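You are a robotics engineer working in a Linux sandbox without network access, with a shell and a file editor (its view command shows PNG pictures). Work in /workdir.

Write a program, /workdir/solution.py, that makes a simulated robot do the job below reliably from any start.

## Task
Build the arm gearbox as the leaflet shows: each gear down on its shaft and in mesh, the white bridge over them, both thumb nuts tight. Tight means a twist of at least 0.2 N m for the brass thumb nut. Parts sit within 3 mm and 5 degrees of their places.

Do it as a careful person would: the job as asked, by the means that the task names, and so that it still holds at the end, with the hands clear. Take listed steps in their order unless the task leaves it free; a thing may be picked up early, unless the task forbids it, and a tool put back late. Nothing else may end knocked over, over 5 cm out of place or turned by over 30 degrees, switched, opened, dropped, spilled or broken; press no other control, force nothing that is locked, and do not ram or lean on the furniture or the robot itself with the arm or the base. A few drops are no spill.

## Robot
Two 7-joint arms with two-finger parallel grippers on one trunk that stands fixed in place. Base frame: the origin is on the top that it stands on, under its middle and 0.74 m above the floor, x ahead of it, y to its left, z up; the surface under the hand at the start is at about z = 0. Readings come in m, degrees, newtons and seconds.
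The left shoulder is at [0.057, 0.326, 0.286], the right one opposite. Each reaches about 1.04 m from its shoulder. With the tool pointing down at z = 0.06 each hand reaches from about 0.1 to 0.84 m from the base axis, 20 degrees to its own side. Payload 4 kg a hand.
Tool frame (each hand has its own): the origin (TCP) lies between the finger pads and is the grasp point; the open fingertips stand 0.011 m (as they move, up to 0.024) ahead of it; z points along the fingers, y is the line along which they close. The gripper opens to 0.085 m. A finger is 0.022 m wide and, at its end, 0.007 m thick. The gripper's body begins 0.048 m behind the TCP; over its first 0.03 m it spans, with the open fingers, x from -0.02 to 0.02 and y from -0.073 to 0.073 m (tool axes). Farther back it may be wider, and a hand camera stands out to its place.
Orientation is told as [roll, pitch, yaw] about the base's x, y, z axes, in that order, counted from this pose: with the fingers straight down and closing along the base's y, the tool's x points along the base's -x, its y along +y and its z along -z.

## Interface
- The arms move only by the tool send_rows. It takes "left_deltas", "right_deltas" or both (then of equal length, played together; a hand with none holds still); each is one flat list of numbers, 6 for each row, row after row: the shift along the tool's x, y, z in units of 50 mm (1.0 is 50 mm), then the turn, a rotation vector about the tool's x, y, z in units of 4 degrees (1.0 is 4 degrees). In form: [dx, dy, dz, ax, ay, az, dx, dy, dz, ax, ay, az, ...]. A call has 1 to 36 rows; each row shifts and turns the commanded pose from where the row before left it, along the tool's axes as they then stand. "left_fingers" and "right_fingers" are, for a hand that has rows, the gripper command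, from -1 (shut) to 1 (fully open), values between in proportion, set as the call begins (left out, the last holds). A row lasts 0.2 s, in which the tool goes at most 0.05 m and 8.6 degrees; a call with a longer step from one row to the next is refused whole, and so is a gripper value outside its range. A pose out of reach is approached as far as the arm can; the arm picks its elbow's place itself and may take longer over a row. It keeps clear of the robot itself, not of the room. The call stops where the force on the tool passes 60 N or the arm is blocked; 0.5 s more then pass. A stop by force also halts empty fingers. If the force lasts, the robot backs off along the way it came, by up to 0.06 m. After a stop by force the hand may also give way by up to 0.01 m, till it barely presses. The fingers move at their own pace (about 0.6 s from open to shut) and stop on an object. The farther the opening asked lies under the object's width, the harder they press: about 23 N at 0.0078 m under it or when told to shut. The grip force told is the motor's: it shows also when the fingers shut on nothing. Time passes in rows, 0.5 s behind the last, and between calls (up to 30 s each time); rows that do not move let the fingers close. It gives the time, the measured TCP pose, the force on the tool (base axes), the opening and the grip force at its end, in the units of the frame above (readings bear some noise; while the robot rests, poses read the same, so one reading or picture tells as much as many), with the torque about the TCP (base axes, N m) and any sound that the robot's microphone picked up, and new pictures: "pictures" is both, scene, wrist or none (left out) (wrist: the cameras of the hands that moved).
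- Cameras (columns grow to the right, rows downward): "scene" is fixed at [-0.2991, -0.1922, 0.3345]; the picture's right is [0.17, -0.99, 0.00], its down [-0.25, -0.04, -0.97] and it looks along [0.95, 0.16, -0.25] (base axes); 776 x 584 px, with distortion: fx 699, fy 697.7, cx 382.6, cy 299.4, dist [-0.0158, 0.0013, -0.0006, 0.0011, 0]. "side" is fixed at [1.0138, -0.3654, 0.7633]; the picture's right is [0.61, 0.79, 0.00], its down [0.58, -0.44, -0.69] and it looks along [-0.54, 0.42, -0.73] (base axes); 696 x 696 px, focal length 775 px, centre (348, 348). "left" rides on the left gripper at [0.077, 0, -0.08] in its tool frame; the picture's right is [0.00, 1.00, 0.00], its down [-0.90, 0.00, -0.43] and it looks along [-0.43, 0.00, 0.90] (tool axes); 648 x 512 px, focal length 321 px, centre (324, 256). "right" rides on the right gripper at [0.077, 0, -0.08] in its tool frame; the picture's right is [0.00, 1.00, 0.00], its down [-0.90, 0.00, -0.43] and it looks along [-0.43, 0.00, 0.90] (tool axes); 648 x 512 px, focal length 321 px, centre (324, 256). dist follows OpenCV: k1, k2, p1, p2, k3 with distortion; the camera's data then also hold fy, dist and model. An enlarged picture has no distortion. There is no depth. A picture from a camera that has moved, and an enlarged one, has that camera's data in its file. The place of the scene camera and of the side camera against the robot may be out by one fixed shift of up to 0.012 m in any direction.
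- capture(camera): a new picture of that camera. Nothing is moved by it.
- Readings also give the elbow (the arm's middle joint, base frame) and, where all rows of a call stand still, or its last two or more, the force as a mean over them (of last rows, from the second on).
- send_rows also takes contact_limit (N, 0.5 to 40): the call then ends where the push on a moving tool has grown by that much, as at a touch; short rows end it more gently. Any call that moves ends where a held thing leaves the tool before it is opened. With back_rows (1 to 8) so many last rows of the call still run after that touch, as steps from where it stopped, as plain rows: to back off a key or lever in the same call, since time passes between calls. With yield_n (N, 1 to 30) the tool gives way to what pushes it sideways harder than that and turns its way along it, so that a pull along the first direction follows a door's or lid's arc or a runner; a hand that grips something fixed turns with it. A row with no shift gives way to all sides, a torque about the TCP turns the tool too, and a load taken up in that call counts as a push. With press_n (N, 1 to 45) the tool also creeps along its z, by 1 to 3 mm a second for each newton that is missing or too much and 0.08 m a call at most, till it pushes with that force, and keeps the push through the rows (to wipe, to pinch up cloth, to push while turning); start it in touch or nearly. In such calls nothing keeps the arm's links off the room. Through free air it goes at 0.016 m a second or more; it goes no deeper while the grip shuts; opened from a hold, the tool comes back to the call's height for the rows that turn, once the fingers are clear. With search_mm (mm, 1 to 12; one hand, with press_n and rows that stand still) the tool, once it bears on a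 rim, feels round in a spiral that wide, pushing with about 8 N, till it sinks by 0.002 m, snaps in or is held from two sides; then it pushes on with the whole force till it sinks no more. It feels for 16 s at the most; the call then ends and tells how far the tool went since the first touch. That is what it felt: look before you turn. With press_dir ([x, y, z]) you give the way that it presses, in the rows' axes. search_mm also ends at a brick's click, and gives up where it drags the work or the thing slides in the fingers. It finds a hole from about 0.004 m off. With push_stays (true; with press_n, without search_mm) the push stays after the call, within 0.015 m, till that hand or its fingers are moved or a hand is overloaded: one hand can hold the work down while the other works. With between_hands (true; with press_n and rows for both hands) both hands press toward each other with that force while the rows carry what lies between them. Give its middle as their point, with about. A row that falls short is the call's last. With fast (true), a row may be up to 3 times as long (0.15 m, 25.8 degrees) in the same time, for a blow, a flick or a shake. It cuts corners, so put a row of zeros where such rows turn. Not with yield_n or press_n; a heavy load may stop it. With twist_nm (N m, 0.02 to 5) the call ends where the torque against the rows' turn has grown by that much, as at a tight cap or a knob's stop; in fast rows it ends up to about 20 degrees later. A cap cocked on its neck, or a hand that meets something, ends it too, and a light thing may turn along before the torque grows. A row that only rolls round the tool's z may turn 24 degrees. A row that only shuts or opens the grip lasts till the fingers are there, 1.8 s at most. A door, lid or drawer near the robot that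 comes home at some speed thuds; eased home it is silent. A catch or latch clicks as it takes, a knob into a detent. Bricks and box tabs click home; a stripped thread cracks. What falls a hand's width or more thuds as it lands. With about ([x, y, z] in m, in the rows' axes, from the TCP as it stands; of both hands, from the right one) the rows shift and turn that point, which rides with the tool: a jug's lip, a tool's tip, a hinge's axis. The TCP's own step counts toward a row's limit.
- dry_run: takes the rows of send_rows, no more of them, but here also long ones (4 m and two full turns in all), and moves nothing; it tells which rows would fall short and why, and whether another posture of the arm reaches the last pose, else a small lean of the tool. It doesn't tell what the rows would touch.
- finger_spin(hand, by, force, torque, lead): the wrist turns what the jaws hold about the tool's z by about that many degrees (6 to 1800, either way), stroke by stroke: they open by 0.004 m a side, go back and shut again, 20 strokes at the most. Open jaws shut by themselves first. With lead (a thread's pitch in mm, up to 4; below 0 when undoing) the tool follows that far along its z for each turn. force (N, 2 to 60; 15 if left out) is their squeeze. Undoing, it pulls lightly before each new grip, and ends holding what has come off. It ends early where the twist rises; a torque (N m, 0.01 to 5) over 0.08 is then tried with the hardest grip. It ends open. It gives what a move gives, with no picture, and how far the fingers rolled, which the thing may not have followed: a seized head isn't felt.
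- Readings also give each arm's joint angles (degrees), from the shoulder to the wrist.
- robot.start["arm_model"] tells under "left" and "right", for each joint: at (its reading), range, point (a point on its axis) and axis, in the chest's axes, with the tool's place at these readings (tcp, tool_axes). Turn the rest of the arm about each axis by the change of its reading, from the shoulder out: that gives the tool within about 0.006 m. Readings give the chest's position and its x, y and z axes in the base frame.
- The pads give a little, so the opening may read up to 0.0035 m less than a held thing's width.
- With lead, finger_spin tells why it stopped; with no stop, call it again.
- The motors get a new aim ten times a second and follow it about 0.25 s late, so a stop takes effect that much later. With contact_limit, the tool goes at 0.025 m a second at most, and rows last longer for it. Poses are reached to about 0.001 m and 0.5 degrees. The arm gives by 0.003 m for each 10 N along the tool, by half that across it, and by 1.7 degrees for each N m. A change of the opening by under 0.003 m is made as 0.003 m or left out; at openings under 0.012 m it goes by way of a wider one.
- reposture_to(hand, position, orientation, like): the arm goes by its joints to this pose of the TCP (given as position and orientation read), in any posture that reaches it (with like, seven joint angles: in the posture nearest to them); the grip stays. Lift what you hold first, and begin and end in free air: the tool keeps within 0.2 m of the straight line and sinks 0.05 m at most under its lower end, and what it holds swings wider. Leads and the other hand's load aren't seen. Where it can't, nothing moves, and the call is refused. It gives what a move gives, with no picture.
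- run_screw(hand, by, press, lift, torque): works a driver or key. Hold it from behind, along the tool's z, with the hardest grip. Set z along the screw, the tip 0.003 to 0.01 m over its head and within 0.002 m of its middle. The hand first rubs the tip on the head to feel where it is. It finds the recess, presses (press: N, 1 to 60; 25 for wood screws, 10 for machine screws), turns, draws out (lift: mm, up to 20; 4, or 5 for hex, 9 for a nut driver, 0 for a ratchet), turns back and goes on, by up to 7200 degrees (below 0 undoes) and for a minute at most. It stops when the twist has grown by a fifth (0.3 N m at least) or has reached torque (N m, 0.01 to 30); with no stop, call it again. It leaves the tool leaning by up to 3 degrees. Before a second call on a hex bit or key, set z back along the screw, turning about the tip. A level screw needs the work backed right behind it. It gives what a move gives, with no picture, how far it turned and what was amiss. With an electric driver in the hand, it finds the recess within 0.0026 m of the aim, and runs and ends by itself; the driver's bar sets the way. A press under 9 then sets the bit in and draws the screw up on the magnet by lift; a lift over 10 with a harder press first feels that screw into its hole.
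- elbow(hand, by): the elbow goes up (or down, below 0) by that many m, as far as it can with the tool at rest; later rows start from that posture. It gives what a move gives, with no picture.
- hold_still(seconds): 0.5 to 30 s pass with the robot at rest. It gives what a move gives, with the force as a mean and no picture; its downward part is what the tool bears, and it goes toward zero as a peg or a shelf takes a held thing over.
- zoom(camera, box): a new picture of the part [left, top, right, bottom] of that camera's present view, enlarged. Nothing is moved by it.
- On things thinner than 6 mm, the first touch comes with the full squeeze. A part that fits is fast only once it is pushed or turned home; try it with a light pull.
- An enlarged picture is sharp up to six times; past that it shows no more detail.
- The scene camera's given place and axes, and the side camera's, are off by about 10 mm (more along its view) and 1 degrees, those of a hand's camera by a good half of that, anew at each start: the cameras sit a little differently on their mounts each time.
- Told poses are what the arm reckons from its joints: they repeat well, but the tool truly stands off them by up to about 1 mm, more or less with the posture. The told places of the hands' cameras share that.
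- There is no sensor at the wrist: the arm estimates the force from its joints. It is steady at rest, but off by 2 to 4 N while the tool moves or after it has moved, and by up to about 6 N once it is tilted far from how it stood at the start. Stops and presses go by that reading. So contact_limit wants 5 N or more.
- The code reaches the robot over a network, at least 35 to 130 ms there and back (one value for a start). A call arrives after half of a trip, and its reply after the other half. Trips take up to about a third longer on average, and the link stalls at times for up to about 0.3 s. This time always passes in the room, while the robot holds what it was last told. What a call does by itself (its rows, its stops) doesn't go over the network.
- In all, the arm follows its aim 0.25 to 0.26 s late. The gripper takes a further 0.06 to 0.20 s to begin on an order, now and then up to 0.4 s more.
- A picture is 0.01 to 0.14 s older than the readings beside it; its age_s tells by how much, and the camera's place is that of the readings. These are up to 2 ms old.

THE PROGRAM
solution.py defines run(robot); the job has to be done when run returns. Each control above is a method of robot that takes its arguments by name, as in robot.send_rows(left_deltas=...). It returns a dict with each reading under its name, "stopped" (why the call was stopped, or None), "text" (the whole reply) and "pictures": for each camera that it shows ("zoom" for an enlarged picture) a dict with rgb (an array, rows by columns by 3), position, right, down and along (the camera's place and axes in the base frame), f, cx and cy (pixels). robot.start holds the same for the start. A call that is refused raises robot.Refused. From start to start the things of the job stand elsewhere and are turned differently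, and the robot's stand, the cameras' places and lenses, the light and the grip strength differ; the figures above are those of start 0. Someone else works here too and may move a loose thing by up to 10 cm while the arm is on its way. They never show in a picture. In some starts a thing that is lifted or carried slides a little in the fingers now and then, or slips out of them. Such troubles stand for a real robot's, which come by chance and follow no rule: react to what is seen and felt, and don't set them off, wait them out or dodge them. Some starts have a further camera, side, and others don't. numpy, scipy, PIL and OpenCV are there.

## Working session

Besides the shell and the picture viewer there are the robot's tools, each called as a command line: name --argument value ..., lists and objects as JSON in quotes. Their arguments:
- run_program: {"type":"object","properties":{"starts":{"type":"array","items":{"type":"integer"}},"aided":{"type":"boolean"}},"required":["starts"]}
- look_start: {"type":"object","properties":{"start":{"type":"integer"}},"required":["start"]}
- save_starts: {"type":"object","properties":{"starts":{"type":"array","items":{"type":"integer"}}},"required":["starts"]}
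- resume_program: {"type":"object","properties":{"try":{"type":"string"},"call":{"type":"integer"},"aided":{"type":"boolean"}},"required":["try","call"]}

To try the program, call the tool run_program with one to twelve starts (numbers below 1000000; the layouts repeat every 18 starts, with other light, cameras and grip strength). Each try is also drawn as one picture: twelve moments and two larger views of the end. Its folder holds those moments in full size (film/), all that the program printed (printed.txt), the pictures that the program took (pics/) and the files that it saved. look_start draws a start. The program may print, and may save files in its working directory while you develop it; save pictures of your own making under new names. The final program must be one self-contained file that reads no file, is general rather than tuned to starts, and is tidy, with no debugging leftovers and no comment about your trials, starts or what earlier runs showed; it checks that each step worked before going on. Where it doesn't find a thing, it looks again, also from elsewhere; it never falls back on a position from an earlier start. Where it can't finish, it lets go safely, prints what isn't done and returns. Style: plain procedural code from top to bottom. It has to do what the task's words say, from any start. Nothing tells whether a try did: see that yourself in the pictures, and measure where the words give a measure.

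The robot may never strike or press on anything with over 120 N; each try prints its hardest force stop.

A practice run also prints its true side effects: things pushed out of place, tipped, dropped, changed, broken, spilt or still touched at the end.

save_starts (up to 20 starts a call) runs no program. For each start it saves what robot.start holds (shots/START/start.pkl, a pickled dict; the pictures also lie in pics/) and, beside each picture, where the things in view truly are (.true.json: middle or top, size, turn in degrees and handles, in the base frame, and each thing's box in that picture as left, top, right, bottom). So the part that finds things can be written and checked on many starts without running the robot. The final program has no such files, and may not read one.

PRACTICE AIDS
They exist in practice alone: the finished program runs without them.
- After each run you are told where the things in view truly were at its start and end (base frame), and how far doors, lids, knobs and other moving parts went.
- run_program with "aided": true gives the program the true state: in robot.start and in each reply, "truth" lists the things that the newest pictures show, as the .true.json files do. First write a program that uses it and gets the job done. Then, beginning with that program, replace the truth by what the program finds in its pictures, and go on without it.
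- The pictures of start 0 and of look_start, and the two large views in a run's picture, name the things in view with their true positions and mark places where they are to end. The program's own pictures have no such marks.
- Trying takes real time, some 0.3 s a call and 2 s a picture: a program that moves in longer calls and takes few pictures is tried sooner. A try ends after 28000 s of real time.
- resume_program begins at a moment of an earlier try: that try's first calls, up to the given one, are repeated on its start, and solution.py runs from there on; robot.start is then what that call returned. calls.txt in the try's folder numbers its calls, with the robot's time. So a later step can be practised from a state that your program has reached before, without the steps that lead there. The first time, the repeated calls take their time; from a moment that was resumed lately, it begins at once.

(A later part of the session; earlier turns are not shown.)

```bash
cd /workdir; cat src/c_fit.py src/d_find.py
```

```text
# ---------------------------------------------------------------- a part's pose in pictures

def size_of(part):
    """The part's middle in its own axes, and the radius of the ball around it."""
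    rings = np.array(part.rings)
    middle = rings[:, 2].max() / 2 * Z
    return middle, np.hypot(np.hypot(*rings[:, :2].T) + rings[:, 3], rings[:, 2] - middle[2]).max()


def extent(rings, axes, normals):
    """How far each ring of a part so turned reaches along each normal, from the part's origin."""
    local, rings = normals @ axes, np.array(rings)
    return local @ rings[:, :3].T + np.hypot(local[..., :1], local[..., 1:2]) * rings[:, 3]


def outline_planes(view, part, pose, margin):
    """The outward normals of planes through the eye that touch the part's colour, sought near this pose."""
    points = out_of(pose, np.concatenate([circle_edge(*ring, 16)[:, :3] for ring in part.rings]))
    grown = (points[:, None] + margin * circle_edge(0, 0, 0, 1, 12)[:, :3] @ view.eye[1].T).reshape(-1, 3)
    region = np.zeros(view.rgb.shape[:2], np.uint8)
    cv2.fillConvexPoly(region, cv2.convexHull(pixels_of(view, grown).clip(-9999, 9999).astype(np.int32)), 1)
    mask = opened(region & colour_mask(view, part.colour), 3)
    _, labels, stats, _ = cv2.connectedComponentsWithStats(mask)
    if len(stats) < 2:
        return np.zeros((0, 3))
    large = 1 + np.flatnonzero(stats[1:, 4] > 0.1 * stats[1:, 4].max())
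    corners = cv2.convexHull(cv2.findNonZero(np.isin(labels, large).astype(np.uint8)))[:, 0]
    ways = circle_edge(0, 0, 0, 1, 40)
    touches = corners[(corners @ ways[:, :2].T).argmax(0)] + 0.5 * ways[:, :2]
    normals = unit(np.cross(rays_of(view, touches + ways[:, 3:5]), rays_of(view, touches)))
    return normals[in_picture(view, touches)]


def outline_misses(view, part, pose, normals):
    """By how much the part at this pose juts over each plane."""
    juts = extent(part.rings, pose[1], normals) + (normals @ (pose[0] - view.eye[0]))[:, None]
    if part is not NUT:
        return juts.max(1)
    # The nut's knurled side mirrors the board: only its end face is sure to show as brass.
    face = 2 if into(pose, view.eye[0])[2] > 0 else 1
    return np.clip(0, juts[:, face], juts.max(1))


def open_to_view(view, part, pose, normals):
    """Those of the planes that touch the part where nothing screens it."""
    rings = np.array(part.rings)[extent(part.rings, pose[1], normals).argmax(1)]
    touches = out_of(pose, rings[:, :3] + rings[:, 3:] * unit(normals @ pose[1] * [1, 1, 0]))
    return normals[~hidden(view.eye[0], touches, view.screens, 0.001)]


def rim_matches(view, part, pose, reach):
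    """Points on the rims that face the eye, in the part's axes, with the picture's edges; and how many were sought."""
    slant = unit(into(pose, view.eye[0]))[2]
    rims = [circle_edge(*rim, 24) for rim in part.rims if (slant if rim[2] > 0.008 else -slant) > 0.3]
    points, tangents = placed_edges(view, pose, np.concatenate(rims + [np.zeros((0, 6))]), 0.0005)
    sought = in_picture(view, pixels_of(view, points)).sum()
    points, pixels, normals = nearest_edges(view, points, tangents, max(2, reach / pixel_size(view, pose[0])))
    return into(pose, points), pixels, normals, sought


def pixel_size(view, point):
    return into(view.eye, point)[2] / view.f


def fit_part(views, part, guess, doubt, stages):
    """The part's pose in one or two views, and a score up to 1. The doubt is how far the guess may be off:
    in m along the part's axes and in radians about them. Each stage tells how far to seek the outline and the rims."""
    def poses(change):
        return [shifted(nudged(guess, change), side * change[6] * skew) for side in (-1, 1)]

    def misses(change):
        outline = [outline_misses(view, part, pose, normals) for view, pose, normals in zip(views, poses(change), planes)]
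        rims = [((pixels_of(view, out_of(pose, points)) - pixels) * normals).sum(1) * pixel_size(view, guess[0])
                for view, pose, (points, pixels, normals, _) in zip(views, poses(change), matches)]
        return np.r_[np.concatenate(outline + [[]]) / 0.0003, np.concatenate(rims + [[]]) / 0.00015]

    # The lines of sight of two views pass each other by a little, which is fitted too.
    skew = unit(np.cross(views[0].eye[0] - guess[0], views[-1].eye[0] - guess[0]))
    change, doubt = np.zeros(7), np.r_[doubt, 0.0003]
    # In a close view the white bridge does not stand out from the frame and the pads: its holes have to do.
    outlined = part is not BRIDGE or len(views) > 1
    for margin, reach in (*stages, (0.003, 0.001), (0.002, 0.0005)):
        seen = list(zip(views, poses(change)))
        planes = [open_to_view(view, part, pose, outline_planes(view, part, pose, margin))
                  for view, pose in seen if outlined]
        matches = [rim_matches(view, part, pose, reach) for view, pose in seen if reach]
        change = robust_fit(misses, change, doubt, margin / 0.002)
    if outlined and sum(map(len, planes)) < 8:
        return guess, 0.0
    sought = sum(map(len, planes)) + sum(match[3] for match in matches)
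    return nudged(guess, change), (np.abs(misses(change)) < 2).sum() / (sought + 5)


def best_fit(views, part, guesses, doubt):
    """The best of the fits from each guess. Glare may hide some of the outline, so one fit keeps close to the guess."""
    fits = [fit_part(views, part, guess, doubt, stages) for guess in guesses
            for stages in ([(0.012, 0), (0.005, 0.002)], [(0.002, 0.0015)])]
    return max(fits, key=lambda fit: fit[1], default=(None, 0))


def likely_poses(views, part, near):
    """A few poses, differently tilted, in which a round part near this point would show as the views show it."""
    middle, radius = size_of(part)
    planes = [outline_planes(view, part, (near - middle, np.eye(3)), 0.014) for view in views]
    normals = np.concatenate(planes)
    if len(normals) < 20:
        return []
    bounds = np.concatenate([n @ view.eye[0] for view, n in zip(views, planes)])
    greys = [view.rgb.max(2) for view in views]
    rated = []
    for axis in ALL_WAYS:
        axes = turn_by(swing(Z, axis))
        for rings in [part.rings] + [part.rings[2 if axis[2] > 0 else 1:][:1]] * (part is NUT):
            wanted = bounds - extent(rings, axes, normals).max(1)
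            place = np.linalg.lstsq(normals, wanted, rcond=None)[0]
            cost = np.minimum(np.abs(normals @ place - wanted), 0.002).mean() / 0.001
            for view, grey in zip(views, greys):
                slant = unit(view.eye[0] - place) @ axis
                circles = [circle_edge(0, 0, 2 * middle[2] * (slant > 0), r, 10)[:, :3] for r in (0.002, 0.005)]
                bore, around = sample(grey, pixels_of(view, out_of((place, axes), circles))).mean(1)
                cost += min(1, 2 * abs(slant)) * (min(bore / max(around, 1), 1) - 0.8)
            rated.append((cost, (place, axes)))
    poses = []
    for _, pose in sorted(rated, key=lambda pair: pair[0]):
        if len(poses) < 4 and all(angle_between(pose[1][:, 2], other[1][:, 2]) > 15 for other in poses):
            poses.append(pose)
    return poses


# ---------------------------------------------------------------- finding the parts

def leaflet_solid(job):
    return box(leaflet_pose(job.board), [-0.31, 0, 0], [0.31, 0.2, 0.305])


def frame_solids(job):
    return [box(job.frame, [-0.108, -0.044, 0], [0.108, 0.044, 0.014]),
            box(job.frame, [*-PLATE_HALF, 0], [*PLATE_HALF, PLATE_TOP]),
            *[cylinder(job.frame, x, 0.008, 0, STUD_TOP) for x in POSTS],
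            *[cylinder(job.frame, x, 0.005, 0, tip) for x, _, tip in SHAFTS.values()]]


def robot_solids(job):
    """The robot's foot, its trunk and the bases of its arms."""
    return [box(ORIGIN, [-0.3, -0.05, 0], [0.085, 0.05, 0.09]), box(ORIGIN, [-0.3, -0.04, 0], [0.03, 0.04, 0.6]),
            *[cylinder((arm.shoulder, np.eye(3)), 0, 0.07, -0.3, 0.4) for arm in job.arms.values()]]


def seat_of(job, step):
    return chain(job.frame, step.seat)


def built_solids(job, margin=0.0, colour=None):
    return [part_solid(step.part, seat_of(job, step), margin) for step in job.built if colour in (None, step.part.colour)]


def held_solids(job, tool):
    return [part_solid(job.part, chain(tool, job.held), 0.002)] if job.part else []


def ground(job):
    return [box(job.board, [-2, -2, -1], [2, 2, 0]), box(job.board, [*-BOARD_HALF, -1], [*BOARD_HALF, BOARD_TOP])]


def obstacles(job, hand):
    """What stands around the hand: the frame, the parts, the leaflet, the robot, the bridge's rests, the walls."""
    other = job.aim["left" if hand == "right" else "right"]
    return [*frame_solids(job), *built_solids(job, -0.002), *[part_solid(*entry, 0.002) for entry in job.loose],
            leaflet_solid(job), *robot_solids(job), box(other, [-0.07, -0.09, -0.4], [0.115, 0.09, 0.04]),
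            *[box(job.board, [x - 0.006, 0.047, 0], [x + 0.006, 0.093, 0.02]) for x in RESTS],
            box(job.board, [WALLS[0], -2, 0], [2, 2, 2]), box(job.board, [-2, WALLS[1], 0], [2, 2, 2])]


def sightings(job, view):
    """The loose parts that a wide view shows, each with a rough pose. They are sought in a plan of the table."""
    cell = 0.001
    corner = np.array([-0.5, -0.34, BOARD_TOP + 0.01])
    grid = out_of(job.board, corner + cell * np.stack(np.meshgrid(np.arange(1050), np.arange(680), [0]), -1)[:, :, 0])
    pixels = pixels_of(view, grid)
    plan, shown = SimpleNamespace(rgb=sample(view.rgb, pixels)), in_picture(view, pixels)
    found = []
    for parts in ([PINION], [BLUE], [GREEN], [YELLOW, NUT], [BRIDGE]):
        screens = [leaflet_solid(job), *view.screens, *built_solids(job, 0, parts[0].colour)]
        screens += frame_solids(job) + robot_solids(job) if parts[0] is BRIDGE else []
        mask = colour_mask(plan, parts[0].colour) & shown
        mask[mask] = ~hidden(view.eye[0], grid[mask], screens, 0.003)
        mask = cv2.morphologyEx(mask.astype(np.uint8), cv2.MORPH_CLOSE, np.ones((3, 3), np.uint8))
        outlines = cv2.findContours(mask, cv2.RETR_EXTERNAL, cv2.CHAIN_APPROX_SIMPLE)[0]
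        filled = cv2.drawContours(np.zeros_like(mask), outlines, -1, 1, -1)
        if parts[0] is BRIDGE:
            for outline in cv2.findContours(opened(filled, 7), cv2.RETR_EXTERNAL, cv2.CHAIN_APPROX_SIMPLE)[0]:
                (x, y), sides, yaw = cv2.minAreaRect(outline)
                if 0.017 < cell * min(sides) < 0.045 and 0.12 < cell * max(sides) < 0.3:
                    yaw = wrap(2 * (yaw + 90 * (sides[1] > sides[0]))) / 2
                    found.append((BRIDGE, (grid[int(y), int(x)], job.board[1] @ turn(Z, yaw))))
            continue
        for part in parts:
            radius = part.rings[1][3] / cell
            while True:
                _, depth, _, (x, y) = cv2.minMaxLoc(cv2.distanceTransform(filled, cv2.DIST_L2, 5))
                if depth < (0.68 if part is YELLOW else 0.42) * radius:
                    break
                cv2.circle(filled, (x, y), int(max(1.2 * radius, 1.4 * depth)), 0, -1)
                if depth < 1.8 * radius:
                    # What shows in front of the frame lies on it.
                    sight = np.linspace(grid[y, x], view.eye[0], 50)
                    place = sight[np.argmin(hidden(view.eye[0], sight, frame_solids(job) + built_solids(job), -0.003))]
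                    found.append((part, (place - size_of(part)[0], np.eye(3))))
    return found


def look_around(job, hand):
    """Takes a wide view, brings the list of loose parts up to date, and gives those that it shows."""
    view = look(job, hand)
    view.screens += held_solids(job, view.tool)
    found = sightings(job, view)
    screens = view.screens + frame_solids(job)

    def outdated(part, pose):
        points = ball(pose[0], 0.015)
        return (in_picture(view, pixels_of(view, points)).all() and not hidden(view.eye[0], points, screens).any()
                or any(part is other and np.linalg.norm(pose[0] - place[0]) < 1.6 * size_of(part)[1]
                       for other, place in found))

    job.loose = [(part, pose) for part, pose in job.loose if not outdated(part, pose)] + found
    return found


def viewpoints(job, target, height, spread, aside):
    """The hand, and two poses of its tool some way apart, from which the target is seen most easily."""
    points, best = np.concatenate(hand_points(OPEN)), (np.inf, None, [])
    for hand in job.hands:
        solids, frame = obstacles(job, hand), frame_solids(job)
        outward = heading_of(target - job.arms[hand].shoulder)
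        for heading, pitch, ahead, offset in product(range(-120, 121, 30), (0, -14, 14), (0.02, 0.07, 0.12),
                                                     (0, -spread, spread)):
            axes = camera_toward(outward + heading, pitch)
            over = target - axes[:, 2] * (height - target[2]) / -axes[2, 2]
            tools = [at_height((over - axes @ [ahead, offset + y, 0], axes), height) for y in (-spread, spread)]
            cost = (sum(strain(job, hand, tool) for tool in tools) + abs(pitch) / 40 + 5 * ahead + 3 * abs(offset)
                    + abs(heading - aside) / 100 + (hand != job.working) / 2 - 3 * SIDE[hand] * target[1])
            if cost < best[0]:
                cost += sum(hidden(out_of(tool, CAMERA_MOUNT[0]), ball(target, 0.025)[[0, 1, 3, 4]], frame).sum()
                            for tool in tools)
            if cost < best[0] and all(room_at(tool, points, solids) > 0.025 for tool in tools):
                best = (cost, hand, sorted(tools, key=lambda tool: np.linalg.norm(tool[0] - job.aim[hand][0])))
    return best[1:]


def survey(job, places, aside=0):
    for x, y in places:
        hand, tools = viewpoints(job, out_of(job.board, [x, y, 0.03]), 0.3, 0, aside)
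        if tools:
            travel(job, hand, tools[0])
            look_around(job, hand)


def nearest(entries, part, point):
    poses = [pose for other, pose in entries if other is part]
    return min(poses, key=lambda pose: np.linalg.norm(pose[0] - point), default=None)


def look_at(job, hand, part, pose, margin=0.014):
    return look(job, hand, lattice(part_solid(part, pose, margin), 1))


def laid_flat(pose):
    """The pose made level, and set on the table, the board or the bridge's rests, if it is nearly so."""
    if angle_between(pose[1][:, 2], Z) > 3:
        return pose
    drop = min((pose[0][2] - level for level in (0, BOARD_TOP, 2 * BOARD_TOP)), key=abs)
    return pose[0] - drop * (abs(drop) < 0.003) * Z, turn_by(swing(pose[1][:, 2], Z)) @ pose[1]


def examine(job, part, rough, aside):
    """The pose of a part that was sighted at about this point, from two close views; or None."""
    hand, tools = viewpoints(job, rough + 0.01 * Z, TRAVEL_Z, 0.07, aside)
    views, sighted = [], []
    for tool in tools:
        travel(job, hand, tool)
        seen = nearest(look_around(job, hand), part, rough)
        if seen is None or np.linalg.norm(seen[0] - rough) > (0.12 if views else 0.06):
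            if not views:
                break
            seen = sighted[0]
        sighted.append(seen)
        views.append(look_at(job, hand, part, seen))
    if not views:
        return None
    # The lines of sight cross at the part, also where it lies higher than the board.
    across = [np.eye(3) - np.outer(ray, ray) for view, seen in zip(views, sighted)
              for ray in [unit(out_of(seen, size_of(part)[0]) - view.eye[0])]]
    middle = np.linalg.solve(sum(across), sum(a @ view.eye[0] for a, view in zip(across, views)))
    guesses = [*sighted, (middle, seen[1])] if part is BRIDGE else likely_poses(views, part, middle)
    pose, score = best_fit(views, part, guesses, [0.01, 0.01, 0.01, 0.3, 0.3, 0.3])
    if score < 0.6:
        return None
    print(f"{part.name} at {pose[0].round(4)}, tilted {angle_between(pose[1][:, 2], Z):.0f} ({score:.2f})")
    job.loose = [(other, place) for other, place in job.loose if other.colour != part.colour or min(
        np.linalg.norm(place[0] - seen[0]) for seen in (*sighted, pose)) > size_of(part)[1] + 0.003]
    return laid_flat(pose)


def find(job, part, near):
    """The pose of the part. It is sought where it was last seen, then all over the table from several sides."""
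    tried = []
    for aside in (0, 0, 60, -60, 120, -120, 30, -30):
        places = [pose[0] for other, pose in job.loose if other is part]
        if all(any(np.linalg.norm(place - other) < 0.03 for other in tried) for place in places):
            survey(job, [(x, y) for x in (0.25, 0, -0.25) for y in ((0.1, -0.14) if aside else (0,))], aside)
            places = [pose[0] for other, pose in job.loose if other is part]
        if places:
            tried.append(min(places, key=lambda place: np.linalg.norm(place - near) + sum(
                np.linalg.norm(place - other) < 0.03 for other in tried)))
            pose = examine(job, part, tried[-1], aside)
            if pose:
                return pose
    raise Trouble(f"the {part.name} is not to be seen")
```

```bash
cd /workdir; cat src/e_grasp.py
```

```text
# ---------------------------------------------------------------- picking up and setting down

def lean_limit(part):
    """How much a part may lean in the fingers and still be fitted."""
    return 35 if part is BRIDGE else 15


def upright_pitch(held):
    """The tool's pitch at which a part so held stands upright."""
    return angle_about(-held[1][:, 2], Z, Y)


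def backed(tool, distance):
    return shifted(tool, -distance * tool[1][:, 2])


def approach(tool):
    """The poses on the way to a grasp: one at the height of travel and one just short of it."""
    return overhead(backed(tool, 0.1)), backed(tool, 0.04)


def ways_to_hold(job, part, pose):
    """Every way to take the part, the easiest first, as (cost, hand, the tool with its tips at the hold, hold)."""
    options = []
    axes = pose[1] if part is BRIDGE else turn(Z, heading_of(pose[1][:, 2] + 1e-6 * job.board[1][:, 0])) @ turn(
        Y, angle_between(pose[1][:, 2], Z))
    spins, offsets = ((0, 180), (0, -0.034, 0.034, -0.07, 0.07)) if part is BRIDGE else (range(0, 360, 15), (0,))
    pitches = [0, 180] + [s * pitch for pitch in (6, 12, 18, 24, *range(30, 171, 10)) for s in (-1, 1)]
    for hand, hold, spin, offset, pitch in product(job.hands, part.holds, spins, offsets, pitches):
        tool_axes = axes @ camera_toward(spin, pitch)
        by_hub = len(part.holds) > 1 and hold is part.holds[0]
        if tool_axes[2, 2] > -0.45 or abs(tool_axes[2, 1]) > 0.45 or (by_hub or part is BRIDGE) and abs(pitch) > 30:
            continue
        tool = backed((out_of(pose, [offset, 0, hold[0]]), tool_axes), fingertip(hold[1]))
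        cost = (max(strain(job, hand, tool), strain(job, hand, approach(tool)[0])) + abs(pitch) / 40
                + angle_between(tool_axes[:, 2], -Z) / 100 + 15 * abs(offset) + (hand != job.working) / 2)
        if hold is not part.holds[0] or abs(pitch) > lean_limit(part):
            cost += 3 + abs(pitch - np.clip(pitch, *SET_DOWN_PITCH)) / 20
        if cost < np.inf:
            options.append((cost, hand, tool, hold))
    return sorted(options, key=lambda option: option[0])


def plan_grasp(job, part, pose):
    """The best way to take the part: the hand, the tool's pose, the width and the opening. What stands around
    is modelled generously, so the fingers may feel their way a little into it where there is no other way."""
    solids = {hand: obstacles(job, hand) for hand in job.hands}
    best = (np.inf,)
    for cost, hand, tool, hold in ways_to_hold(job, part, pose):
        if cost > best[0]:
            break
        floor = ground(job)
        if len(part.holds) > 1 and hold is part.holds[0]:
            floor.append(cylinder(pose, 0, 0.03, 0, 0.008))
        for depth, spare in product((0.0055, 0.0045, 0.003, 0.0015, 0), (0.02, 0.01)):
            deep = backed(tool, -depth)
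            fingers, body = hand_points(hold[1] + spare)
            fingers = np.r_[fingers, hand_points(hold[1])[0]]
            total = cost + 200 * (0.0055 - depth) + 30 * (0.02 - spare)
            if total > best[0] or room_at(deep, fingers, floor) < 0.0009 or room_at(deep, body, floor) < 0.008:
                continue
            room = min(min(room_at(t, fingers, solids[hand]), room_at(t, body, solids[hand]) - 0.005)
                       for t in (deep, *approach(deep)))
            total += 200 * max(0, 0.01 - room) + (room < 0.001) * (6 - 500 * room)
            if room > -0.012 and total < best[0]:
                best = (total, hand, deep, hold[1], hold[1] + spare)
    if best[0] == np.inf:
        raise Trouble(f"no hand can take the {part.name} where it lies")
    return best[1:]


def holding(job, hand):
    return job.now[hand + "_grip_force"] > 8 and gap_of(job, hand) > 0.0075


def pick_up(job, part, pose):
    """Takes the part from where it lies. From here on job.held tells how it sits in the fingers."""
    hand, tool, width, opening = plan_grasp(job, part, pose)
    high, close = approach(tool)
    travel(job, hand, high)
    move(job, hand, close, opening)
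    if part is not BRIDGE:
        pose = (pose[0], pose[1] @ turn(Z, angle_about(pose[1][:, 1], tool[1][:, 1], pose[1][:, 2])))
    held = chain(inverse(tool), pose)
    doubt = [0.004, 0.004, 0.0001, 0.001, 0.001, 0.03 if part is BRIDGE else 0.0001]
    now, score = best_fit([look_at(job, hand, part, pose)], part, [pose], doubt)
    print(f"{part.name} before the fingers: off by {(1000 * (now[0] - pose[0])).round(1)} mm ({score:.2f})")
    if score < 0.55 or np.linalg.norm(now[0] - pose[0]) > 0.006:
        raise Trouble(f"the {part.name} has moved")
    tool = chain(now, inverse(held))
    feel(job, hand, tool)
    if into(tool, job.aim[hand][0])[2] < -0.003:
        raise Trouble(f"the fingers met something on the way to the {part.name}")
    set_fingers(job, hand, 0)
    if not holding(job, hand) or abs(gap_of(job, hand) - width) > 0.005:
        set_fingers(job, hand, opening)
        raise Trouble(f"the fingers missed the {part.name}")
    job.part, job.held, job.tries = part, held, 0
    raised = shifted(job.aim[hand], 0.025 * Z)
    move(job, hand, raised, step=0.013)
    move(job, hand, approach(raised)[0])


def sits_well(job, hand):
    """Looks how the part sits in the fingers now, for it may have slid, and tells whether it can be fitted so."""
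    part = job.part
    view = look_at(job, hand, part, chain(measured(job, hand), job.held), 0.01)
    if not holding(job, hand):
        raise Trouble(f"the {part.name} has slipped out")
    slides = product((0, -0.004, 0.004), [0], (0, 0.004)) if part is BRIDGE else [(0, 0, 0)]
    doubt = [0.004, 0.0003, 0.004, 0.02, 0.1, 0.01 if part is BRIDGE else 0.0001]
    pose, score = best_fit([view], part, [chain(view.tool, shifted(job.held, slide)) for slide in slides], doubt)
    held = chain(inverse(view.tool), pose)
    print(f"{job.part.name} in the fingers: slid {(1000 * (held[0] - job.held[0])).round(1)} mm,",
          f"turned {Rotation.from_matrix(held[1] @ job.held[1].T).as_rotvec(degrees=True).round(1)} ({score:.2f})")
    if score < 0.5:
        return False
    job.held = held
    return angle_between(held[1][:, 2], -Z) < lean_limit(part) and abs(gap_of(job, hand) - part.holds[0][1]) < 0.004


def plan_set_down(job, hand):
    """The tool's pose that stands the held part on a free place of the board, as nearly upright as can be."""
    part, held = job.part, job.held
    solids, floor = obstacles(job, hand), ground(job)
    fingers, body = hand_points(gap_of(job, hand) + 0.012)
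    shape = lattice(part_solid(part, held), 0.012)
    places = out_of(job.board, [[x, y, BOARD_TOP] for x in np.arange(-0.3, 0.31, 0.03) for y in np.arange(-0.1, 0.11, 0.025)])
    room = np.min([distance_to(solid, places + 0.01 * Z) for solid in solids], 0)
    costs = 40 * np.maximum(0, 0.075 - room) + np.linalg.norm(places - job.aim[hand][0], axis=1)
    costs += [min(strain(job, other, (place + 0.03 * Z, camera_toward(heading_of(place - job.arms[other].shoulder))))
                  for other in job.hands) for place in places]
    upright = upright_pitch(held)
    best = (np.inf, None)
    for i in np.argsort(costs)[:25]:
        for heading, pitch in product(range(0, 360, 30), np.clip(upright, *SET_DOWN_PITCH) * np.linspace(1, 0, 7)):
            axes = camera_toward(heading, pitch)
            pose = chain((np.zeros(3), axes), held)
            lowest = pose[0][2] - extent(part.rings, pose[1], -Z).max()
            tool = at_height((places[i] - out_of(pose, size_of(part)[0]), axes), places[i][2] - lowest)
            tool = shifted(tool, max(0, -room_at(tool, fingers, floor)) * Z)
            cost = (costs[i] + abs(pitch - upright) / 12
                    + max(strain(job, hand, tool), strain(job, hand, approach(tool)[0])))
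            if cost < best[0] and room_at(tool, body, floor) > 0.008 and all(
                    room_at(t, np.r_[fingers, body, shape], solids) > 0.01 for t in (tool, *approach(tool))):
                best = (cost, tool)
    if best[1] is None:
        raise Trouble(f"there is no free place for the {part.name}")
    return best[1]


def let_go(job, hand):
    job.part = None
    set_fingers(job, hand, gap_of(job, hand) + 0.012)
    follow(job, hand, way_to(job, hand, backed(job.aim[hand], 0.04), 0.014))
    job.aim[hand] = measured(job, hand)


def set_down(job, hand):
    """Puts the held part on a place that a look from above has shown to be free."""
    tool = plan_set_down(job, hand)
    for _ in range(3):
        place = tool[0]
        travel(job, hand, approach(tool)[0])
        look_around(job, hand)
        tool = plan_set_down(job, hand)
        if np.linalg.norm(tool[0] - place) < 0.07:
            break
    travel(job, hand, approach(tool)[0])
    move(job, hand, shifted(tool, 0.04 * Z))
    feel(job, hand, shifted(tool, -0.002 * Z), step=0.003)
    job.loose.append((job.part, chain(job.aim[hand], job.held)))
    let_go(job, hand)
```

```bash
cd /workdir; cat src/f_build.py
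```

```text
# ---------------------------------------------------------------- building

def tool_for(job, hand, step, height):
    """The tool's pose that holds the part upright at this height over its seat. The fingers stand across
    the frame, or for a nut so that the wrist has a long way to turn."""
    spins = range(0, 360, 15) if step.part is NUT else (0, 180)
    tools = [chain(chain(seat_of(job, step), (height * Z, turn(Z, spin))), inverse(job.held)) for spin in spins]
    twist = -75 * SIDE[hand] if step.part is NUT else posture(job, hand, job.aim[hand])[6]
    return min(tools, key=lambda tool: strain(job, hand, tool) + abs(posture(job, hand, tool)[6] - twist) / 60)


def held_over_seat(job, hand, step):
    """How high the held part is over its seat."""
    if not holding(job, hand):
        raise Trouble(f"the {step.part.name} has slipped out")
    print(f"{step.part.name} held at {(1000 * into(seat_of(job, step), out_of(measured(job, hand), job.held[0]))).round(1)}")
    return into(seat_of(job, step), out_of(measured(job, hand), job.held[0]))[2]


def track_frame(job, hand, built):
    """Looks where the frame is now, for it stands loose on the board. A second view has to confirm a shift."""
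    pitch = upright_pitch(job.held) if job.part else 0
    for offset, reach in 2 * (([0.04, 0, 0.12], 0.012), ([0.02, 0.04, 0.13], 0.03), ([0.03, -0.03, 0.22], 0.105)):
        turns = [camera_toward(heading_of(side * job.frame[1][:, 1]), pitch) for side in (-1, 1)]
        tools = [overhead((job.frame[0] + PLATE_TOP * Z - axes @ offset, axes)) for axes in turns]
        travel(job, hand, min(tools, key=lambda tool: strain(job, hand, tool)))
        view = look(job, hand, out_of(job.frame, AROUND_FRAME) if reach < 0.02 else None)
        view.screens += held_solids(job, view.tool)
        _, frame, share = max((fit_frame([view], built, job.mount[hand], job.frame, within) for within in (0, reach)),
                              key=lambda fit: fit[2])
        print(f"frame moved {(1000 * into(job.frame, frame[0])).round(1)} mm,",
              f"{Rotation.from_matrix(job.frame[1].T @ frame[1]).as_rotvec(degrees=True)[2]:.1f} ({share:.2f})")
        if share > 0.42:
            shift, job.frame = frame[0] - job.frame[0], frame
            if np.linalg.norm(shift) < 0.002:
                return
    raise Trouble("the frame is not to be seen")


def slip_on(job, hand, step):
    """Brings the held part over its shaft or studs and lowers it, feeling for the hole if it lands on the tip."""
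    name, tip = step.part.name, step.tip
    on = tip - (0.0012 if step.part is NUT else 0.003)
    track_frame(job, hand, job.built)
    travel(job, hand, tool_for(job, hand, step, tip + 0.025))
    if not sits_well(job, hand):
        raise Trouble(f"the {name} has slid in the fingers")
    step.begun = True
    move(job, hand, tool_for(job, hand, step, tip + 0.012), step=0.008)
    feel(job, hand, tool_for(job, hand, step, -0.002), step=0.002)
    if held_over_seat(job, hand, step) > on:
        press(job, hand, [job.aim[hand]] * 2, 7, search_mm=3)
    if held_over_seat(job, hand, step) > on:
        # A nut takes hold of its stud by a mere push, so what resists a light pull is on.
        settle(job)
        here = job.aim[hand]
        if not feel(job, hand, shifted(here, 0.012 * Z), 7, 0.001):
            raise Trouble(f"the {name} did not go on")
        feel(job, hand, here, step=0.002)
    job.part = None


def twirl(job, hand, angles, **options):
    """Turns the held part about its own axis through these angles, under a light push."""
    pose = chain(job.aim[hand], job.held)
    press(job, hand, [chain((pose[0], turn(Z, angle) @ pose[1]), inverse(job.held)) for angle in angles], 6, **options)


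def push_home(job, hand, step):
    """Turns a gear to and fro until its teeth drop between its neighbour's. The bridge is only wiggled."""
    for degrees in (0, 0.4, 0.8) if step.part is BRIDGE else (9, 16, 24):
        if held_over_seat(job, hand, step) > 0.002:
            twirl(job, hand, degrees * np.sin(np.linspace(0, 2 * np.pi, 21)))


def spin_down(job, hand):
    """Spins the nut between the fingers, and tells whether its twist rose to more than is asked for."""
    job.now = job.robot.finger_spin(hand=hand, by=900, force=15, torque=1.25 * TIGHT, lead=1000 * THREAD_PITCH)
    job.aim[hand] = measured(job, hand)
    return any(word in (job.now["stopped"] or "") for word in ("twist", "turns too hard"))


def square_grip(part):
    """How a part sits in the fingers when it is taken squarely from above."""
    height, width = part.holds[0]
    return (fingertip(width) + height - 0.0055) * Z, DOWN


def look_over(job, hand, step):
    """The part's pose as it is seen from over its seat, or None if it is not there."""
    part, job.held = step.part, square_grip(step.part)
    track_frame(job, hand, job.built + [step])
    travel(job, hand, tool_for(job, hand, step, step.tip + 0.03))
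    seat = seat_of(job, step)
    view = look_at(job, hand, part, shifted(seat, 0.004 * Z))
    heights = np.arange(0, 0.018, 0.004) if part is BRIDGE else (0, 0.007)
    doubt = [0.0003, 0.0003, 0.005, 0.003, 0.03 if part is BRIDGE else 0.003, 0.003]
    pose, score = best_fit([view], part, [shifted(seat, height * Z) for height in heights], doubt)
    print(f"{step.part.name} inspected: {(1000 * into(seat, pose[0])).round(1)} mm ({score:.2f})")
    return pose if score > 0.5 and height_over_seat(job, step, pose) is not None else None


def height_over_seat(job, step, pose):
    """How far a part at this pose still has to sink, or None if it is not on its shaft or studs."""
    seat, points = seat_of(job, step), np.array(step.part.rings)[:, :3]
    if pose[1][:, 0] @ seat[1][:, 0] < 0:
        pose = (pose[0], pose[1] @ turn(Z, 180))
    off = into(seat, out_of(pose, points)) - points
    return off[:, 2].max() if np.abs(off[:, :2]).max() < 0.003 and off[:, 2].max() > -0.005 else None


def take_in_place(job, hand, step, height):
    width, job.held = step.part.holds[0][1], square_grip(step.part)
    travel(job, hand, tool_for(job, hand, step, step.tip + 0.03))
    move(job, hand, tool_for(job, hand, step, height + 0.02), width + 0.014, step=0.01)
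    feel(job, hand, tool_for(job, hand, step, height))
    set_fingers(job, hand, 0)
    if not holding(job, hand) or abs(gap_of(job, hand) - width) > 0.004:
        raise Trouble(f"the fingers missed the {step.part.name}")


def put_on(job, hand, step):
    """Fits the held part. One that lay askew, has slid or will not go on is stood up, to be taken anew."""
    job.tries += 1
    if job.tries > 2 or not sits_well(job, hand):
        set_down(job, hand)
        return
    slip_on(job, hand, step)
    if step.part is NUT:
        twirl(job, hand, np.linspace(0, -150, 21))
    else:
        push_home(job, hand, step)
    let_go(job, hand)


def advance(job, step):
    """Does the next thing that the part needs, and tells whether it was seen on its seat."""
    if job.part:
        put_on(job, job.working, step)
        return False
    pose = step.begun and look_over(job, job.working, step) or find(job, step.part, seat_of(job, step)[0])
    height = height_over_seat(job, step, pose)
    if height is None:
        pick_up(job, step.part, pose)
    elif height > 0.0025:
        take_in_place(job, job.working, step, height)
        if step.part is NUT:
            spin_down(job, job.working)
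        else:
            push_home(job, job.working, step)
        let_go(job, job.working)
    return height is not None and height <= 0.0025


def tighten(job, step):
    """Spins a nut until it stands firm, and tells whether it did. Long, slow strokes then pull it tighter still."""
    hand = job.working
    track_frame(job, hand, job.built)
    take_in_place(job, hand, step, 0.001)
    firm = spin_down(job, hand)
    let_go(job, hand)
    track_frame(job, hand, job.built)
    take_in_place(job, hand, step, 0)
    for _ in range(2):
        twirl(job, hand, np.linspace(0, -75, 26), twist_nm=2.25 * TIGHT)
    let_go(job, hand)
    return firm


def recover(job):
    """After a mishap: frees the fingers unless they still carry the part, lifts the hand and looks around."""
    hand = job.working
    settle(job)
    job.aim[hand] = measured(job, hand)
    if job.part is None or not holding(job, hand):
        job.part = None
        if job.now[hand + "_grip_force"] > 3:
            set_fingers(job, hand, max(0.03, gap_of(job, hand) + 0.012))
    rise(job, hand)
    if job.part is None:
        set_fingers(job, hand, OPEN)
        look_around(job, hand)


def persist(job, action, subject, rounds):
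    """Repeats the action until it tells of success, and tells whether it did."""
    mishap = False
    for _ in range(rounds):
        try:
            if mishap and job.working:
                recover(job)
            mishap = False
            if action(job, subject):
                return True
        except (Trouble, job.robot.Refused) as trouble:
            print("TROUBLE", trouble)
            mishap = True
    return False


def steps():
    gears = [(part, *SHAFTS[part.name]) for part in (PINION, BLUE, YELLOW, GREEN)]
    rest = [(BRIDGE, 0, POST_TOP, STUD_TOP)] + [(NUT, x, POST_TOP + 0.009, STUD_TOP) for x in POSTS]
    return [SimpleNamespace(part=part, seat=shifted(ORIGIN, [x, 0, height]), tip=tip - height, begun=False)
            for part, x, height, tip in gears + rest]


def work(job):
    get_ready(job)
    for hand in job.hands:
        calibrate(job, hand)
    survey(job, [(0.22, 0), (0, 0.09), (-0.22, 0)])
    for step in steps():
        if not persist(job, advance, step, 30):
            raise Trouble(f"the {step.part.name} could not be fitted")
        job.built.append(step)
        print(f"The {step.part.name} is in place.")
    firm = [persist(job, tighten, step, 4) for step in 2 * job.built[-2:]]
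    if not all(firm[2:]):
        raise Trouble("a thumb nut still turns")


def withdraw(job, hand):
    """Sets down what the hand still carries and takes it out of the way."""
    recover(job)
    if job.part:
        set_down(job, hand)
    park(job, hand)
    return True


def run(robot):
    job = new_job(robot)
    try:
        work(job)
        print("The gearbox is built and both thumb nuts are tight.")
    except (Trouble, robot.Refused) as trouble:
        missing = [f"fitting the {step.part.name}" for step in steps()[len(job.built):]]
        print(f"Not finished, because {trouble}. Not done: {', '.join([*missing, 'tightening the thumb nuts'])}.")
    if job.working and not persist(job, withdraw, job.working, 3):
        print("The hand could not be parked.")
```

```bash
cd /workdir; ls dev; cat dev/ed.py; cat dev/tail_log.py; cat dev/run_full.py; cat dev/run_drop.py; cat dev/t_leaf.py; cat dev/t_grasp.py; cat dev/t_map.py
```

```text
cal0.py
ed.py
fits.py
geo0.py
lib0.py
lib1.py
lib2.py
logs.py
mont.py
run_collect.py
run_drop.py
run_full.py
run_stow.py
run_x.py
sheet.py
slips.py
sol.py
src_v1
src_v2
stats.py
story.py
t_board.py
t_board2.py
t_board3.py
t_cal.py
t_cal2.py
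t_col.py
t_dims.py
t_dims2.py
t_fit.py
t_grasp.py
t_leaf.py
t_map.py
t_plan.py
t_refit.py
t_sight.py
t_spot.py
t_stow.py
t_swivel.py
t_track.py
tail_log.py
tr.py
truth.py
def sub(path, pairs):
    path='/workdir/'+path
    s=open(path).read()
    for a,b in pairs:
        assert s.count(a)==1,(path,a,s.count(a))
        s=s.replace(a,b)
    open(path,'w').write(s)
def put(path, name, text):
    """replace the top-level function name by text"""
    import re
    path='/workdir/'+path
    s=open(path).read()
    m=re.search(r'^def '+name+r'\(.*?(?=\n\n\n|\Z)',s,re.S|re.M);assert m,name
    s=s[:m.start()]+text.strip('\n')+s[m.end():] if text else s[:m.start()]+s[m.end()+3:]
    open(path,'w').write(s if s.endswith('\n') else s+'\n')


# ======== development only
import pickle as _pickle, time as _time
_LOG = []
class _Spy:
    def __init__(self, robot):
        self._r = robot; self.start = robot.start; self.Refused = robot.Refused; self.now = robot.start; self.n = 0
    def __getattr__(self, name):
        f = getattr(self._r, name)
        def call(**kw):
            r = f(**kw); self.n += 1
            if 'clock' in r: self.now = r
            if name in ('capture', 'zoom'):
                pic = dict(list(r['pictures'].values())[0])
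                pic['rgb'] = cv2.imencode('.jpg', pic['rgb'], [cv2.IMWRITE_JPEG_QUALITY, 97, cv2.IMWRITE_JPEG_SAMPLING_FACTOR, cv2.IMWRITE_JPEG_SAMPLING_FACTOR_444])[1]
                _LOG.append(dict(n=self.n, tag=_TAG[0], cam=kw['camera'], pic=pic, truth=r.get('truth'), now={k: v for k, v in self.now.items() if k not in ('pictures', 'text', 'arm_model', 'truth')}))
            elif name != 'hold_still':
                h = kw.get('hand') or ('left' if 'left_deltas' in kw else 'right')
                extra = [l[:200] for l in r['text'].split('\n') if not l.startswith(('clock', 'left', 'right', 'chest'))]
                opts = {k: v for k, v in kw.items() if not k.endswith('deltas') and k not in ('hand', 'like', 'position', 'orientation')}
                _TRACE.append(f"#{self.n} p{len(_LOG)} t={r['clock']} {name} {h} {opts} at {r[h + '_position']} {r[h + '_orientation']} F{r[h + '_force']} T{r[h + '_wrist_torque']} gap {r[h + '_finger_gap']} {r[h + '_grip_force']} q{np.round(r[h + '_joint angles']).astype(int).tolist()} {extra or ''}")
            return r
        return call
_TAG = ['']; _TRACE = []
_print = print
def print(*a):
    if str(a[0]).startswith(('TROUBLE', 'Not fin', 'The hand', 'The gearbox')): _print(f'[{_JOB[0].robot.n}]', *a)
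    _TRACE.append(f'>> p{len(_LOG)} ' + ' '.join(str(x) for x in a))
def _save(job=None):
    state = job and {k: v for k, v in vars(job).items() if k not in ('robot', 'now', 'lens')}
    _pickle.dump(dict(log=_LOG, job=state), open('log.pkl', 'wb'))
    open('trace.txt', 'w').write('\n'.join(_TRACE) + '\n')
_run, _new_job, _JOB = run, new_job, [None]
def new_job(robot):
    _JOB[0] = _new_job(robot); return _JOB[0]
def _tagged(name):
    f = globals()[name]
    def g(*a, **k):
        old = _TAG[0]; _TAG[0] = name
        try: return f(*a, **k)
        finally: _TAG[0] = old
    globals()[name] = g
for _n in ('calibrate', 'look_around', 'examine', 'pick_up', 'sits_well', 'look_over', 'track_frame'): _tagged(_n)
_best_fit = best_fit
def best_fit(views, part, guesses, doubt):
    r = _best_fit(views, part, guesses, doubt)
    if guesses: _LOG[-1].setdefault('fits', []).append(dict(part=part.name, guess=guesses[0], guesses=guesses, doubt=doubt, pose=r[0], score=r[1], views=len(views)))
    return r
_look = look
def look(job, hand, points=None):
    v = _look(job, hand, points)
    _LOG[-1]['state'] = dict(frame=job.frame, built=len(job.built), part=job.part and job.part.name, held=job.held, loose=[(p.name, q) for p, q in job.loose])
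    return v
def run(robot):
    try: _run(_Spy(robot))
    except Exception as e:
        import traceback; _TRACE.append(traceback.format_exc()); _print('CRASH', repr(e), [f.name for f in traceback.extract_tb(e.__traceback__)][2:])
    finally: _save(_JOB[0])
_run, _new_job, _JOB = run, new_job, [None]
def new_job(robot):
    _JOB[0] = _new_job(robot); return _JOB[0]
def _tagged(name):
    f = globals()[name]
    def g(*a, **k):
        old = _TAG[0]; _TAG[0] = name
        try: return f(*a, **k)
        finally: _TAG[0] = old
    globals()[name] = g
for _n in ('calibrate', 'look_around', 'examine', 'pick_up', 'sits_well', 'look_over', 'track_frame'): _tagged(_n)
_best_fit = best_fit
def best_fit(views, part, guesses, doubt):
    r = _best_fit(views, part, guesses, doubt)
    if guesses: _LOG[-1].setdefault('fits', []).append(dict(part=part.name, guess=guesses[0], guesses=guesses, doubt=doubt, pose=r[0], score=r[1], views=len(views)))
    return r
_look = look
def look(job, hand, points=None):
    v = _look(job, hand, points)
    _LOG[-1]['state'] = dict(frame=job.frame, built=len(job.built), part=job.part and job.part.name, held=job.held, loose=[(p.name, q) for p, q in job.loose])
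    return v
def run(robot):
    try: _run(_Spy(robot))
    except Exception as e:
        import traceback; _TRACE.append(traceback.format_exc()); _print('CRASH', repr(e), [f.name for f in traceback.extract_tb(e.__traceback__)][2:])
    finally: _save(_JOB[0])
_put_on, _advance = put_on, advance
_RNG = []; _DROPS = {}; _K = dict(pinion=2, bridge=2); _LAST = [0]
def _drop(job, hand, step):
    if not _RNG: _RNG.append(np.random.default_rng(int(abs(job.mount[hand][0][1]) * 1e8)))
    rng = _RNG[0]
    while True:
        kind = rng.choice(['frame', 'flip', 'edge'], p=[.5, .35, .15])
        uv = dict(frame=[rng.uniform(-.13, .13), rng.uniform(-.09, .03)], flip=[rng.choice([-1, 1]) * rng.uniform(.15, .3), rng.uniform(-.1, .1)], edge=[rng.uniform(-.2, .2), rng.uniform(.14, .19)])[kind]
        pitch = rng.uniform(45, 70) if kind == 'flip' and step.part is not BRIDGE else rng.uniform(-10, 10)
        pose = (out_of(job.board, [*uv, .19]), camera_toward(rng.uniform(0, 360), pitch))
        if strain(job, hand, pose) < 1.5 and room_at(pose, np.concatenate(hand_points(OPEN)), obstacles(job, hand)) > .02: break
    travel(job, hand, pose)
    set_fingers(job, hand, .06); settle(job)
    raise Trouble(f'== DROP {step.part.name} {kind} {np.round(uv, 2)}')
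def put_on(job, hand, step):
    n = _DROPS.setdefault(id(step), 0)
    if n < _K.get(step.part.name, 2 if step.part is NUT else 1) and sits_well(job, hand):
        _DROPS[id(step)] += 1; _drop(job, hand, step)
    _put_on(job, hand, step)
def spin_down(job, hand): return True
def tighten(job, step): return True
_height = height_over_seat
def height_over_seat(job, step, pose):
    h = _height(job, step, pose)
    if h is not None and step.part is NUT and h > .0025: step.seat = shifted(step.seat, h * Z); return 0
    return h
_seen = {}
_print0 = _print
def _print(*a):
    k = ' '.join(map(str, a[1:])); _seen[k] = _seen.get(k, 0) + 1
    if _seen[k] < 3: _print0(a[0], k.replace('TROUBLE ', '').replace('; the commanded pose is now the measured one', '')[:170])
import pickle,json,glob,time,sys
from sol import *
def ink(view, leaflet):
    grey = view.rgb.min(2)
    if not hasattr(view,'ink'):
        paper = cv2.morphologyEx(grey, cv2.MORPH_CLOSE, np.ones((9, 9), np.uint8));view.ink=np.float32((paper > 110) & (grey < 0.8 * paper))
    pixels = pixels_of(view, lattice(box(leaflet, [-0.19, 0, 0.01], [0.19, 0, 0.29]), 0.004))
    return (sample(view.ink, pixels[None]) * in_picture(view, pixels)).mean()
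out=[]
for s in sorted(int(d.split('/')[-1]) for d in glob.glob('/workdir/shots/*')):
    d=pickle.load(open(f'/workdir/shots/{s}/start.pkl','rb'))
    T={t['name']:t for f in glob.glob(f'/workdir/shots/{s}/pics/*.true.json') for t in json.load(open(f))['things']};t=T['gearbox board']
    V=[view_of(d['pictures'][c]) for c in ['scene','left','right']];b=(np.array(t['centre'])*[1,1,0],turn(Z,t['yaw']))
    u=max(np.arange(-.15,.151,.01),key=lambda u:sum(ink(v,shifted(leaflet_pose(b),u*b[1][:,0])) for v in V))
    q=into(b,T['gearbox leaflet']['centre'])
    out.append(f"{s}:{100*q[0]:.0f}{100*(u-q[0]):+.0f}")
print(' '.join(out),T['gearbox leaflet'])
import sys,time
from t_track import *
# t_grasp.py run:idx  (idx of the examine fit)
for spec in sys.argv[1:]:
    run,i=spec.split(':');job,log=load(run);l=log[int(i)];st=l['state'];f=l['fits'][0];part=NAME[f['part']];pose=laid_flat(f['pose'])
    job.frame=st['frame'];job.built=steps()[:st['built']];job.working=l['cam'];job.part=None
    job.loose=[(NAME[n],q) for n,q in st['loose'] if NAME[n].colour!=part.colour or np.linalg.norm(q[0]-pose[0])>size_of(part)[1]+.003]
    for h in job.hands:
        if h!=job.working: job.aim[h]=parking(h)
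    t=time.time()
    try:
        h,tool,w,o=plan_grasp(job,part,pose);F,B=hand_points(o)
        print(spec,part.name,into(job.board,pose[0]).round(3),round(angle_between(pose[1][:,2],Z)),h,tool[0].round(3),'z',tool[1][:,2].round(2),'y',tool[1][:,1].round(2),w,o,'room',round(room_at(tool,F,obstacles(job,h)),4),round(room_at(tool,B,obstacles(job,h)),4),round(time.time()-t,1))
    except Trouble as e: print(spec,e)
import sys,time
from t_track import *
job,log=load(sys.argv[1]);job.built=steps()[:5];job.loose=[];job.part=None;job.working=None
if not hasattr(job,'leaflet'): job.leaflet=leaflet_pose(job.board)
for h in job.hands: job.aim[h]=parking(h)
part=NUT
print(sys.argv[1],job.board[0].round(2),'base at',into(job.board,np.zeros(3)).round(2))
for v in np.arange(.28,-.33,-.06):
    row=''
    for u in np.arange(-.48,.53,.06):
        on=abs(u)<.36 and abs(v)<.15
        pose=(out_of(job.board,[u,v,.01*on]),np.eye(3))
        if room_at(pose,np.zeros((1,3))+.005*Z,obstacles(job,job.hands[-1]))<.008: row+='#';continue
        c='.' if viewpoints(job,pose[0]+.01*Z,TRAVEL_Z,.07,0)[1] else 'v'
        if not ways_to_hold(job,part,pose): c='R'
        else:
          try: plan_grasp(job,part,pose)
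          except Trouble: c='G'
        row+=c
    print(f'{v:5.2f} {row}')
```

```bash
cd /workdir; cat dev/logs.py dev/tr.py dev/stats.py dev/story.py dev/sheet.py; ls runs | tail -30; df -h . | tail -1
```

```text
import pickle,glob
from sol import *
from mont import mont
np.set_printoptions(suppress=True)
def load(run):
    d=pickle.load(open(f'/workdir/runs/{run}/log.pkl','rb'))
    job=SimpleNamespace(**d['job']);out=[]
    for l in d['log']:
        out.append(l)
    if not getattr(job,'gains',None):
        job.gains={}
        for h in job.frame: job.gains[h]=white_balance([view(job,l) for l in out if l['tag']=='calib' and l['cam']==h],job.frame[h])
    return job,out
def raw(l): return cv2.imdecode(l['pic']['rgb'],1)
def view(job,l):
    job.now=l['now'];h=l['cam'];tool=measured(job,h)
    v=view_of(dict(l['pic'],rgb=raw(l)),chain(tool,job.mount.get(h,CAMERA_MOUNT)),job.gains.get(h,1))
    v.tool,v.screens=tool,finger_boxes(tool,gap_of(job,h));v.tag=l['tag'];v.truth=l['truth'];v.hand=h
    return v
def runs(prefix): return sorted(d.split('/')[-1] for d in glob.glob(f'/workdir/runs/{prefix}*'))
def dots(im,v,P,c=(255,0,0),r=1):
    for u in pixels_of(v,P).reshape(-1,2):
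        if abs(u).max()<3000: cv2.circle(im,(int(u[0]*8),int(u[1]*8)),int(8*r),c,-1,cv2.LINE_AA,3)

KIND={'motor pinion':PINION,'blue double gear':BLUE,'yellow double gear':YELLOW,'output gear':GREEN,'shaft bridge':BRIDGE,'brass thumb nut':NUT}
def draw(v,part,pose,crop=True,size=320):
    im=v.rgb.clip(0,255).astype(np.uint8).copy();m=colour_mask(v,part.colour).astype(np.uint8)
    im[(m-cv2.erode(m,np.ones((3,3),np.uint8)))>0]=(255,0,255)
    dots(im,v,out_of(pose,np.concatenate([circle_edge(*r,30)[:,:3] for r in part.rings])),(0,255,255),1.2)
    dots(im,v,out_of(pose,np.concatenate([circle_edge(*r,20)[:,:3] for r in part.rims if r[2]>.008])),(255,0,0),1.2)
    if not crop: return im
    mid,rad=size_of(part);c=pixels_of(v,out_of(pose,mid));s=1.25*rad/abs(pixel_size(v,pose[0]));k=size/2/s
    return cv2.warpAffine(im,np.array([[k,0,size/2-k*c[0]],[0,k,size/2-k*c[1]]]),(size,size),flags=cv2.INTER_AREA)
import sys,re
# compact trace viewer: tr.py run from to
L=open(f'/workdir/runs/{sys.argv[1]}/trace.txt').read().split('\n')
a,b=int(sys.argv[2]),int(sys.argv[3]);n=0
for l in L:
    m=re.match(r'#(\d+)',l)
    if m:n=int(m.group(1))
    if a<=n<=b:
        l=l.replace('send_rows','rows').replace('reposture_to','REP').replace(', ',',').replace("'",'').replace(' {} ',' ')
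        if len(sys.argv)<5: l=re.sub(r' q\[[^\]]*\]','',l)
        print(l[:420])
import re,glob,sys,numpy as np
for f in sorted(glob.glob(f'/workdir/runs/{sys.argv[1]}*/trace.txt')):
    t=open(f).read()
    fm=np.array([(np.hypot(*[float(x) for x in m[0].split()[:2]]),float(m[1]),float(m[2])) for m in re.findall(r'frame moved \[(.*?)\] mm, (\S+) \((.*?)\)',t)]).reshape(-1,3)
    o=[f.split('/')[-2],'cal',*re.findall(r'(\d+)% of',t),'track',len(fm),' '.join(f'{a:.1f}/{b:.1f}/{c*100:.0f}' for a,b,c in fm if a>1.2 or c<.55)]
    for tag,pat,lim in (('insp','inspected',.7),('hand','in the fingers',.8),('pre','before the',.8),('exam',r'at \[',.85)):
        x=[f"p{m[0]}{m[1][:2]}{m[2][2:]}" for m in re.findall(r'p(\d+) (\w+)[ \w]* '+pat+r'.*\((\S*?)\)\n',t) if float(m[2])<lim]
        if x: o+=[tag,*x]
    o+=['search',*[','.join(f'{1000*v:.0f}' for v in eval(m)) for m in re.findall(r'first touch: (\[.*?\])',t)]]
    o+=['spin',*[m[0][:-2]+'S'*('stopped' in m[1]) for m in re.findall(r"fingers rolled: (.*?)'(.*)\]",t)]]
    o+=['pull',','.join((re.search(r'stopped in row (\d+)',l) or [0,'-'])[1] for l in t.split('\n') if 'twist_nm' in l),*re.findall(r"twist_nm.*gap \S+ (\S+)",t)[:1]]
    o+=sorted(set(re.findall(r"'(sound[^']*|[^']*(?:crack|thud|click)[^']*)'",t)))
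    print(*o)
import re,glob,sys
for f in sorted(glob.glob(f'/workdir/runs/{sys.argv[1]}*/trace.txt')):
    o=[];n=0
    for l in open(f):
        if l.startswith('#'): n=l.split()[0]
        m=re.search(r'p(\d+) (\w+).* at \[(.*?)\], tilted (\d+) \((.*)\)',l)
        if m: o.append(f"p{m[1]} {m[2][:3]}({','.join('%.0f'%(1000*float(x)) for x in m[3].split())})t{m[4]}"+(f"/{m[5]}" if float(m[5])<.85 else ''))
        elif 'DROP' in l: o.append(f"\n  {n} "+l.split('==')[1].strip())
        elif 'TROUBLE' in l: o.append('!'+l.split('TROUBLE ')[1].strip().replace('the ','')[:40])
        elif 'is in place' in l: o.append('OK')
    s=' '.join(o)
    print(f.split('/')[-2],'\n'.join(x[:int(sys.argv[2]) if len(sys.argv)>2 else 420] for x in s.split('\n')))
import sys,glob,cv2,numpy as np
# sheet.py run from to [every] [width] [cols]
a=sys.argv;F=sorted((int(f.split('/')[-1].split('_')[0]),f) for f in glob.glob(f'/workdir/runs/{a[1]}/pics/*.png'))
F=[f for f in F if int(a[2])<=f[0]<=int(a[3])][::int(a[4]) if len(a)>4 else 1];w=int(a[5]) if len(a)>5 else 320;n=int(a[6]) if len(a)>6 else 4
ims=[cv2.putText(cv2.resize(cv2.imread(f),(w,w*512//648),interpolation=cv2.INTER_AREA),str(i),(4,18),0,.6,(0,0,255),2) for i,f in F]
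ims+=[0*ims[0]]*(-len(ims)%n)
cv2.imwrite('/workdir/pics/m.png',np.vstack([np.hstack(ims[i:i+n]) for i in range(0,len(ims),n)]));print(len(F))
017_start1
017_start12
017_start2
017_start5
018_start1
018_start12
018_start2
018_start3
019_start1
020_start0
021_start0
022_start0
023_start0
023_start2
023_start4
023_start5
023_start6
023_start7
023_start8
023_start9
024_start10
024_start11
024_start13
024_start14
024_start15
024_start16
024_start17
024_start7
025_start5
025_start7
/dev/vda        252G  4.4G   77G   6% /
```

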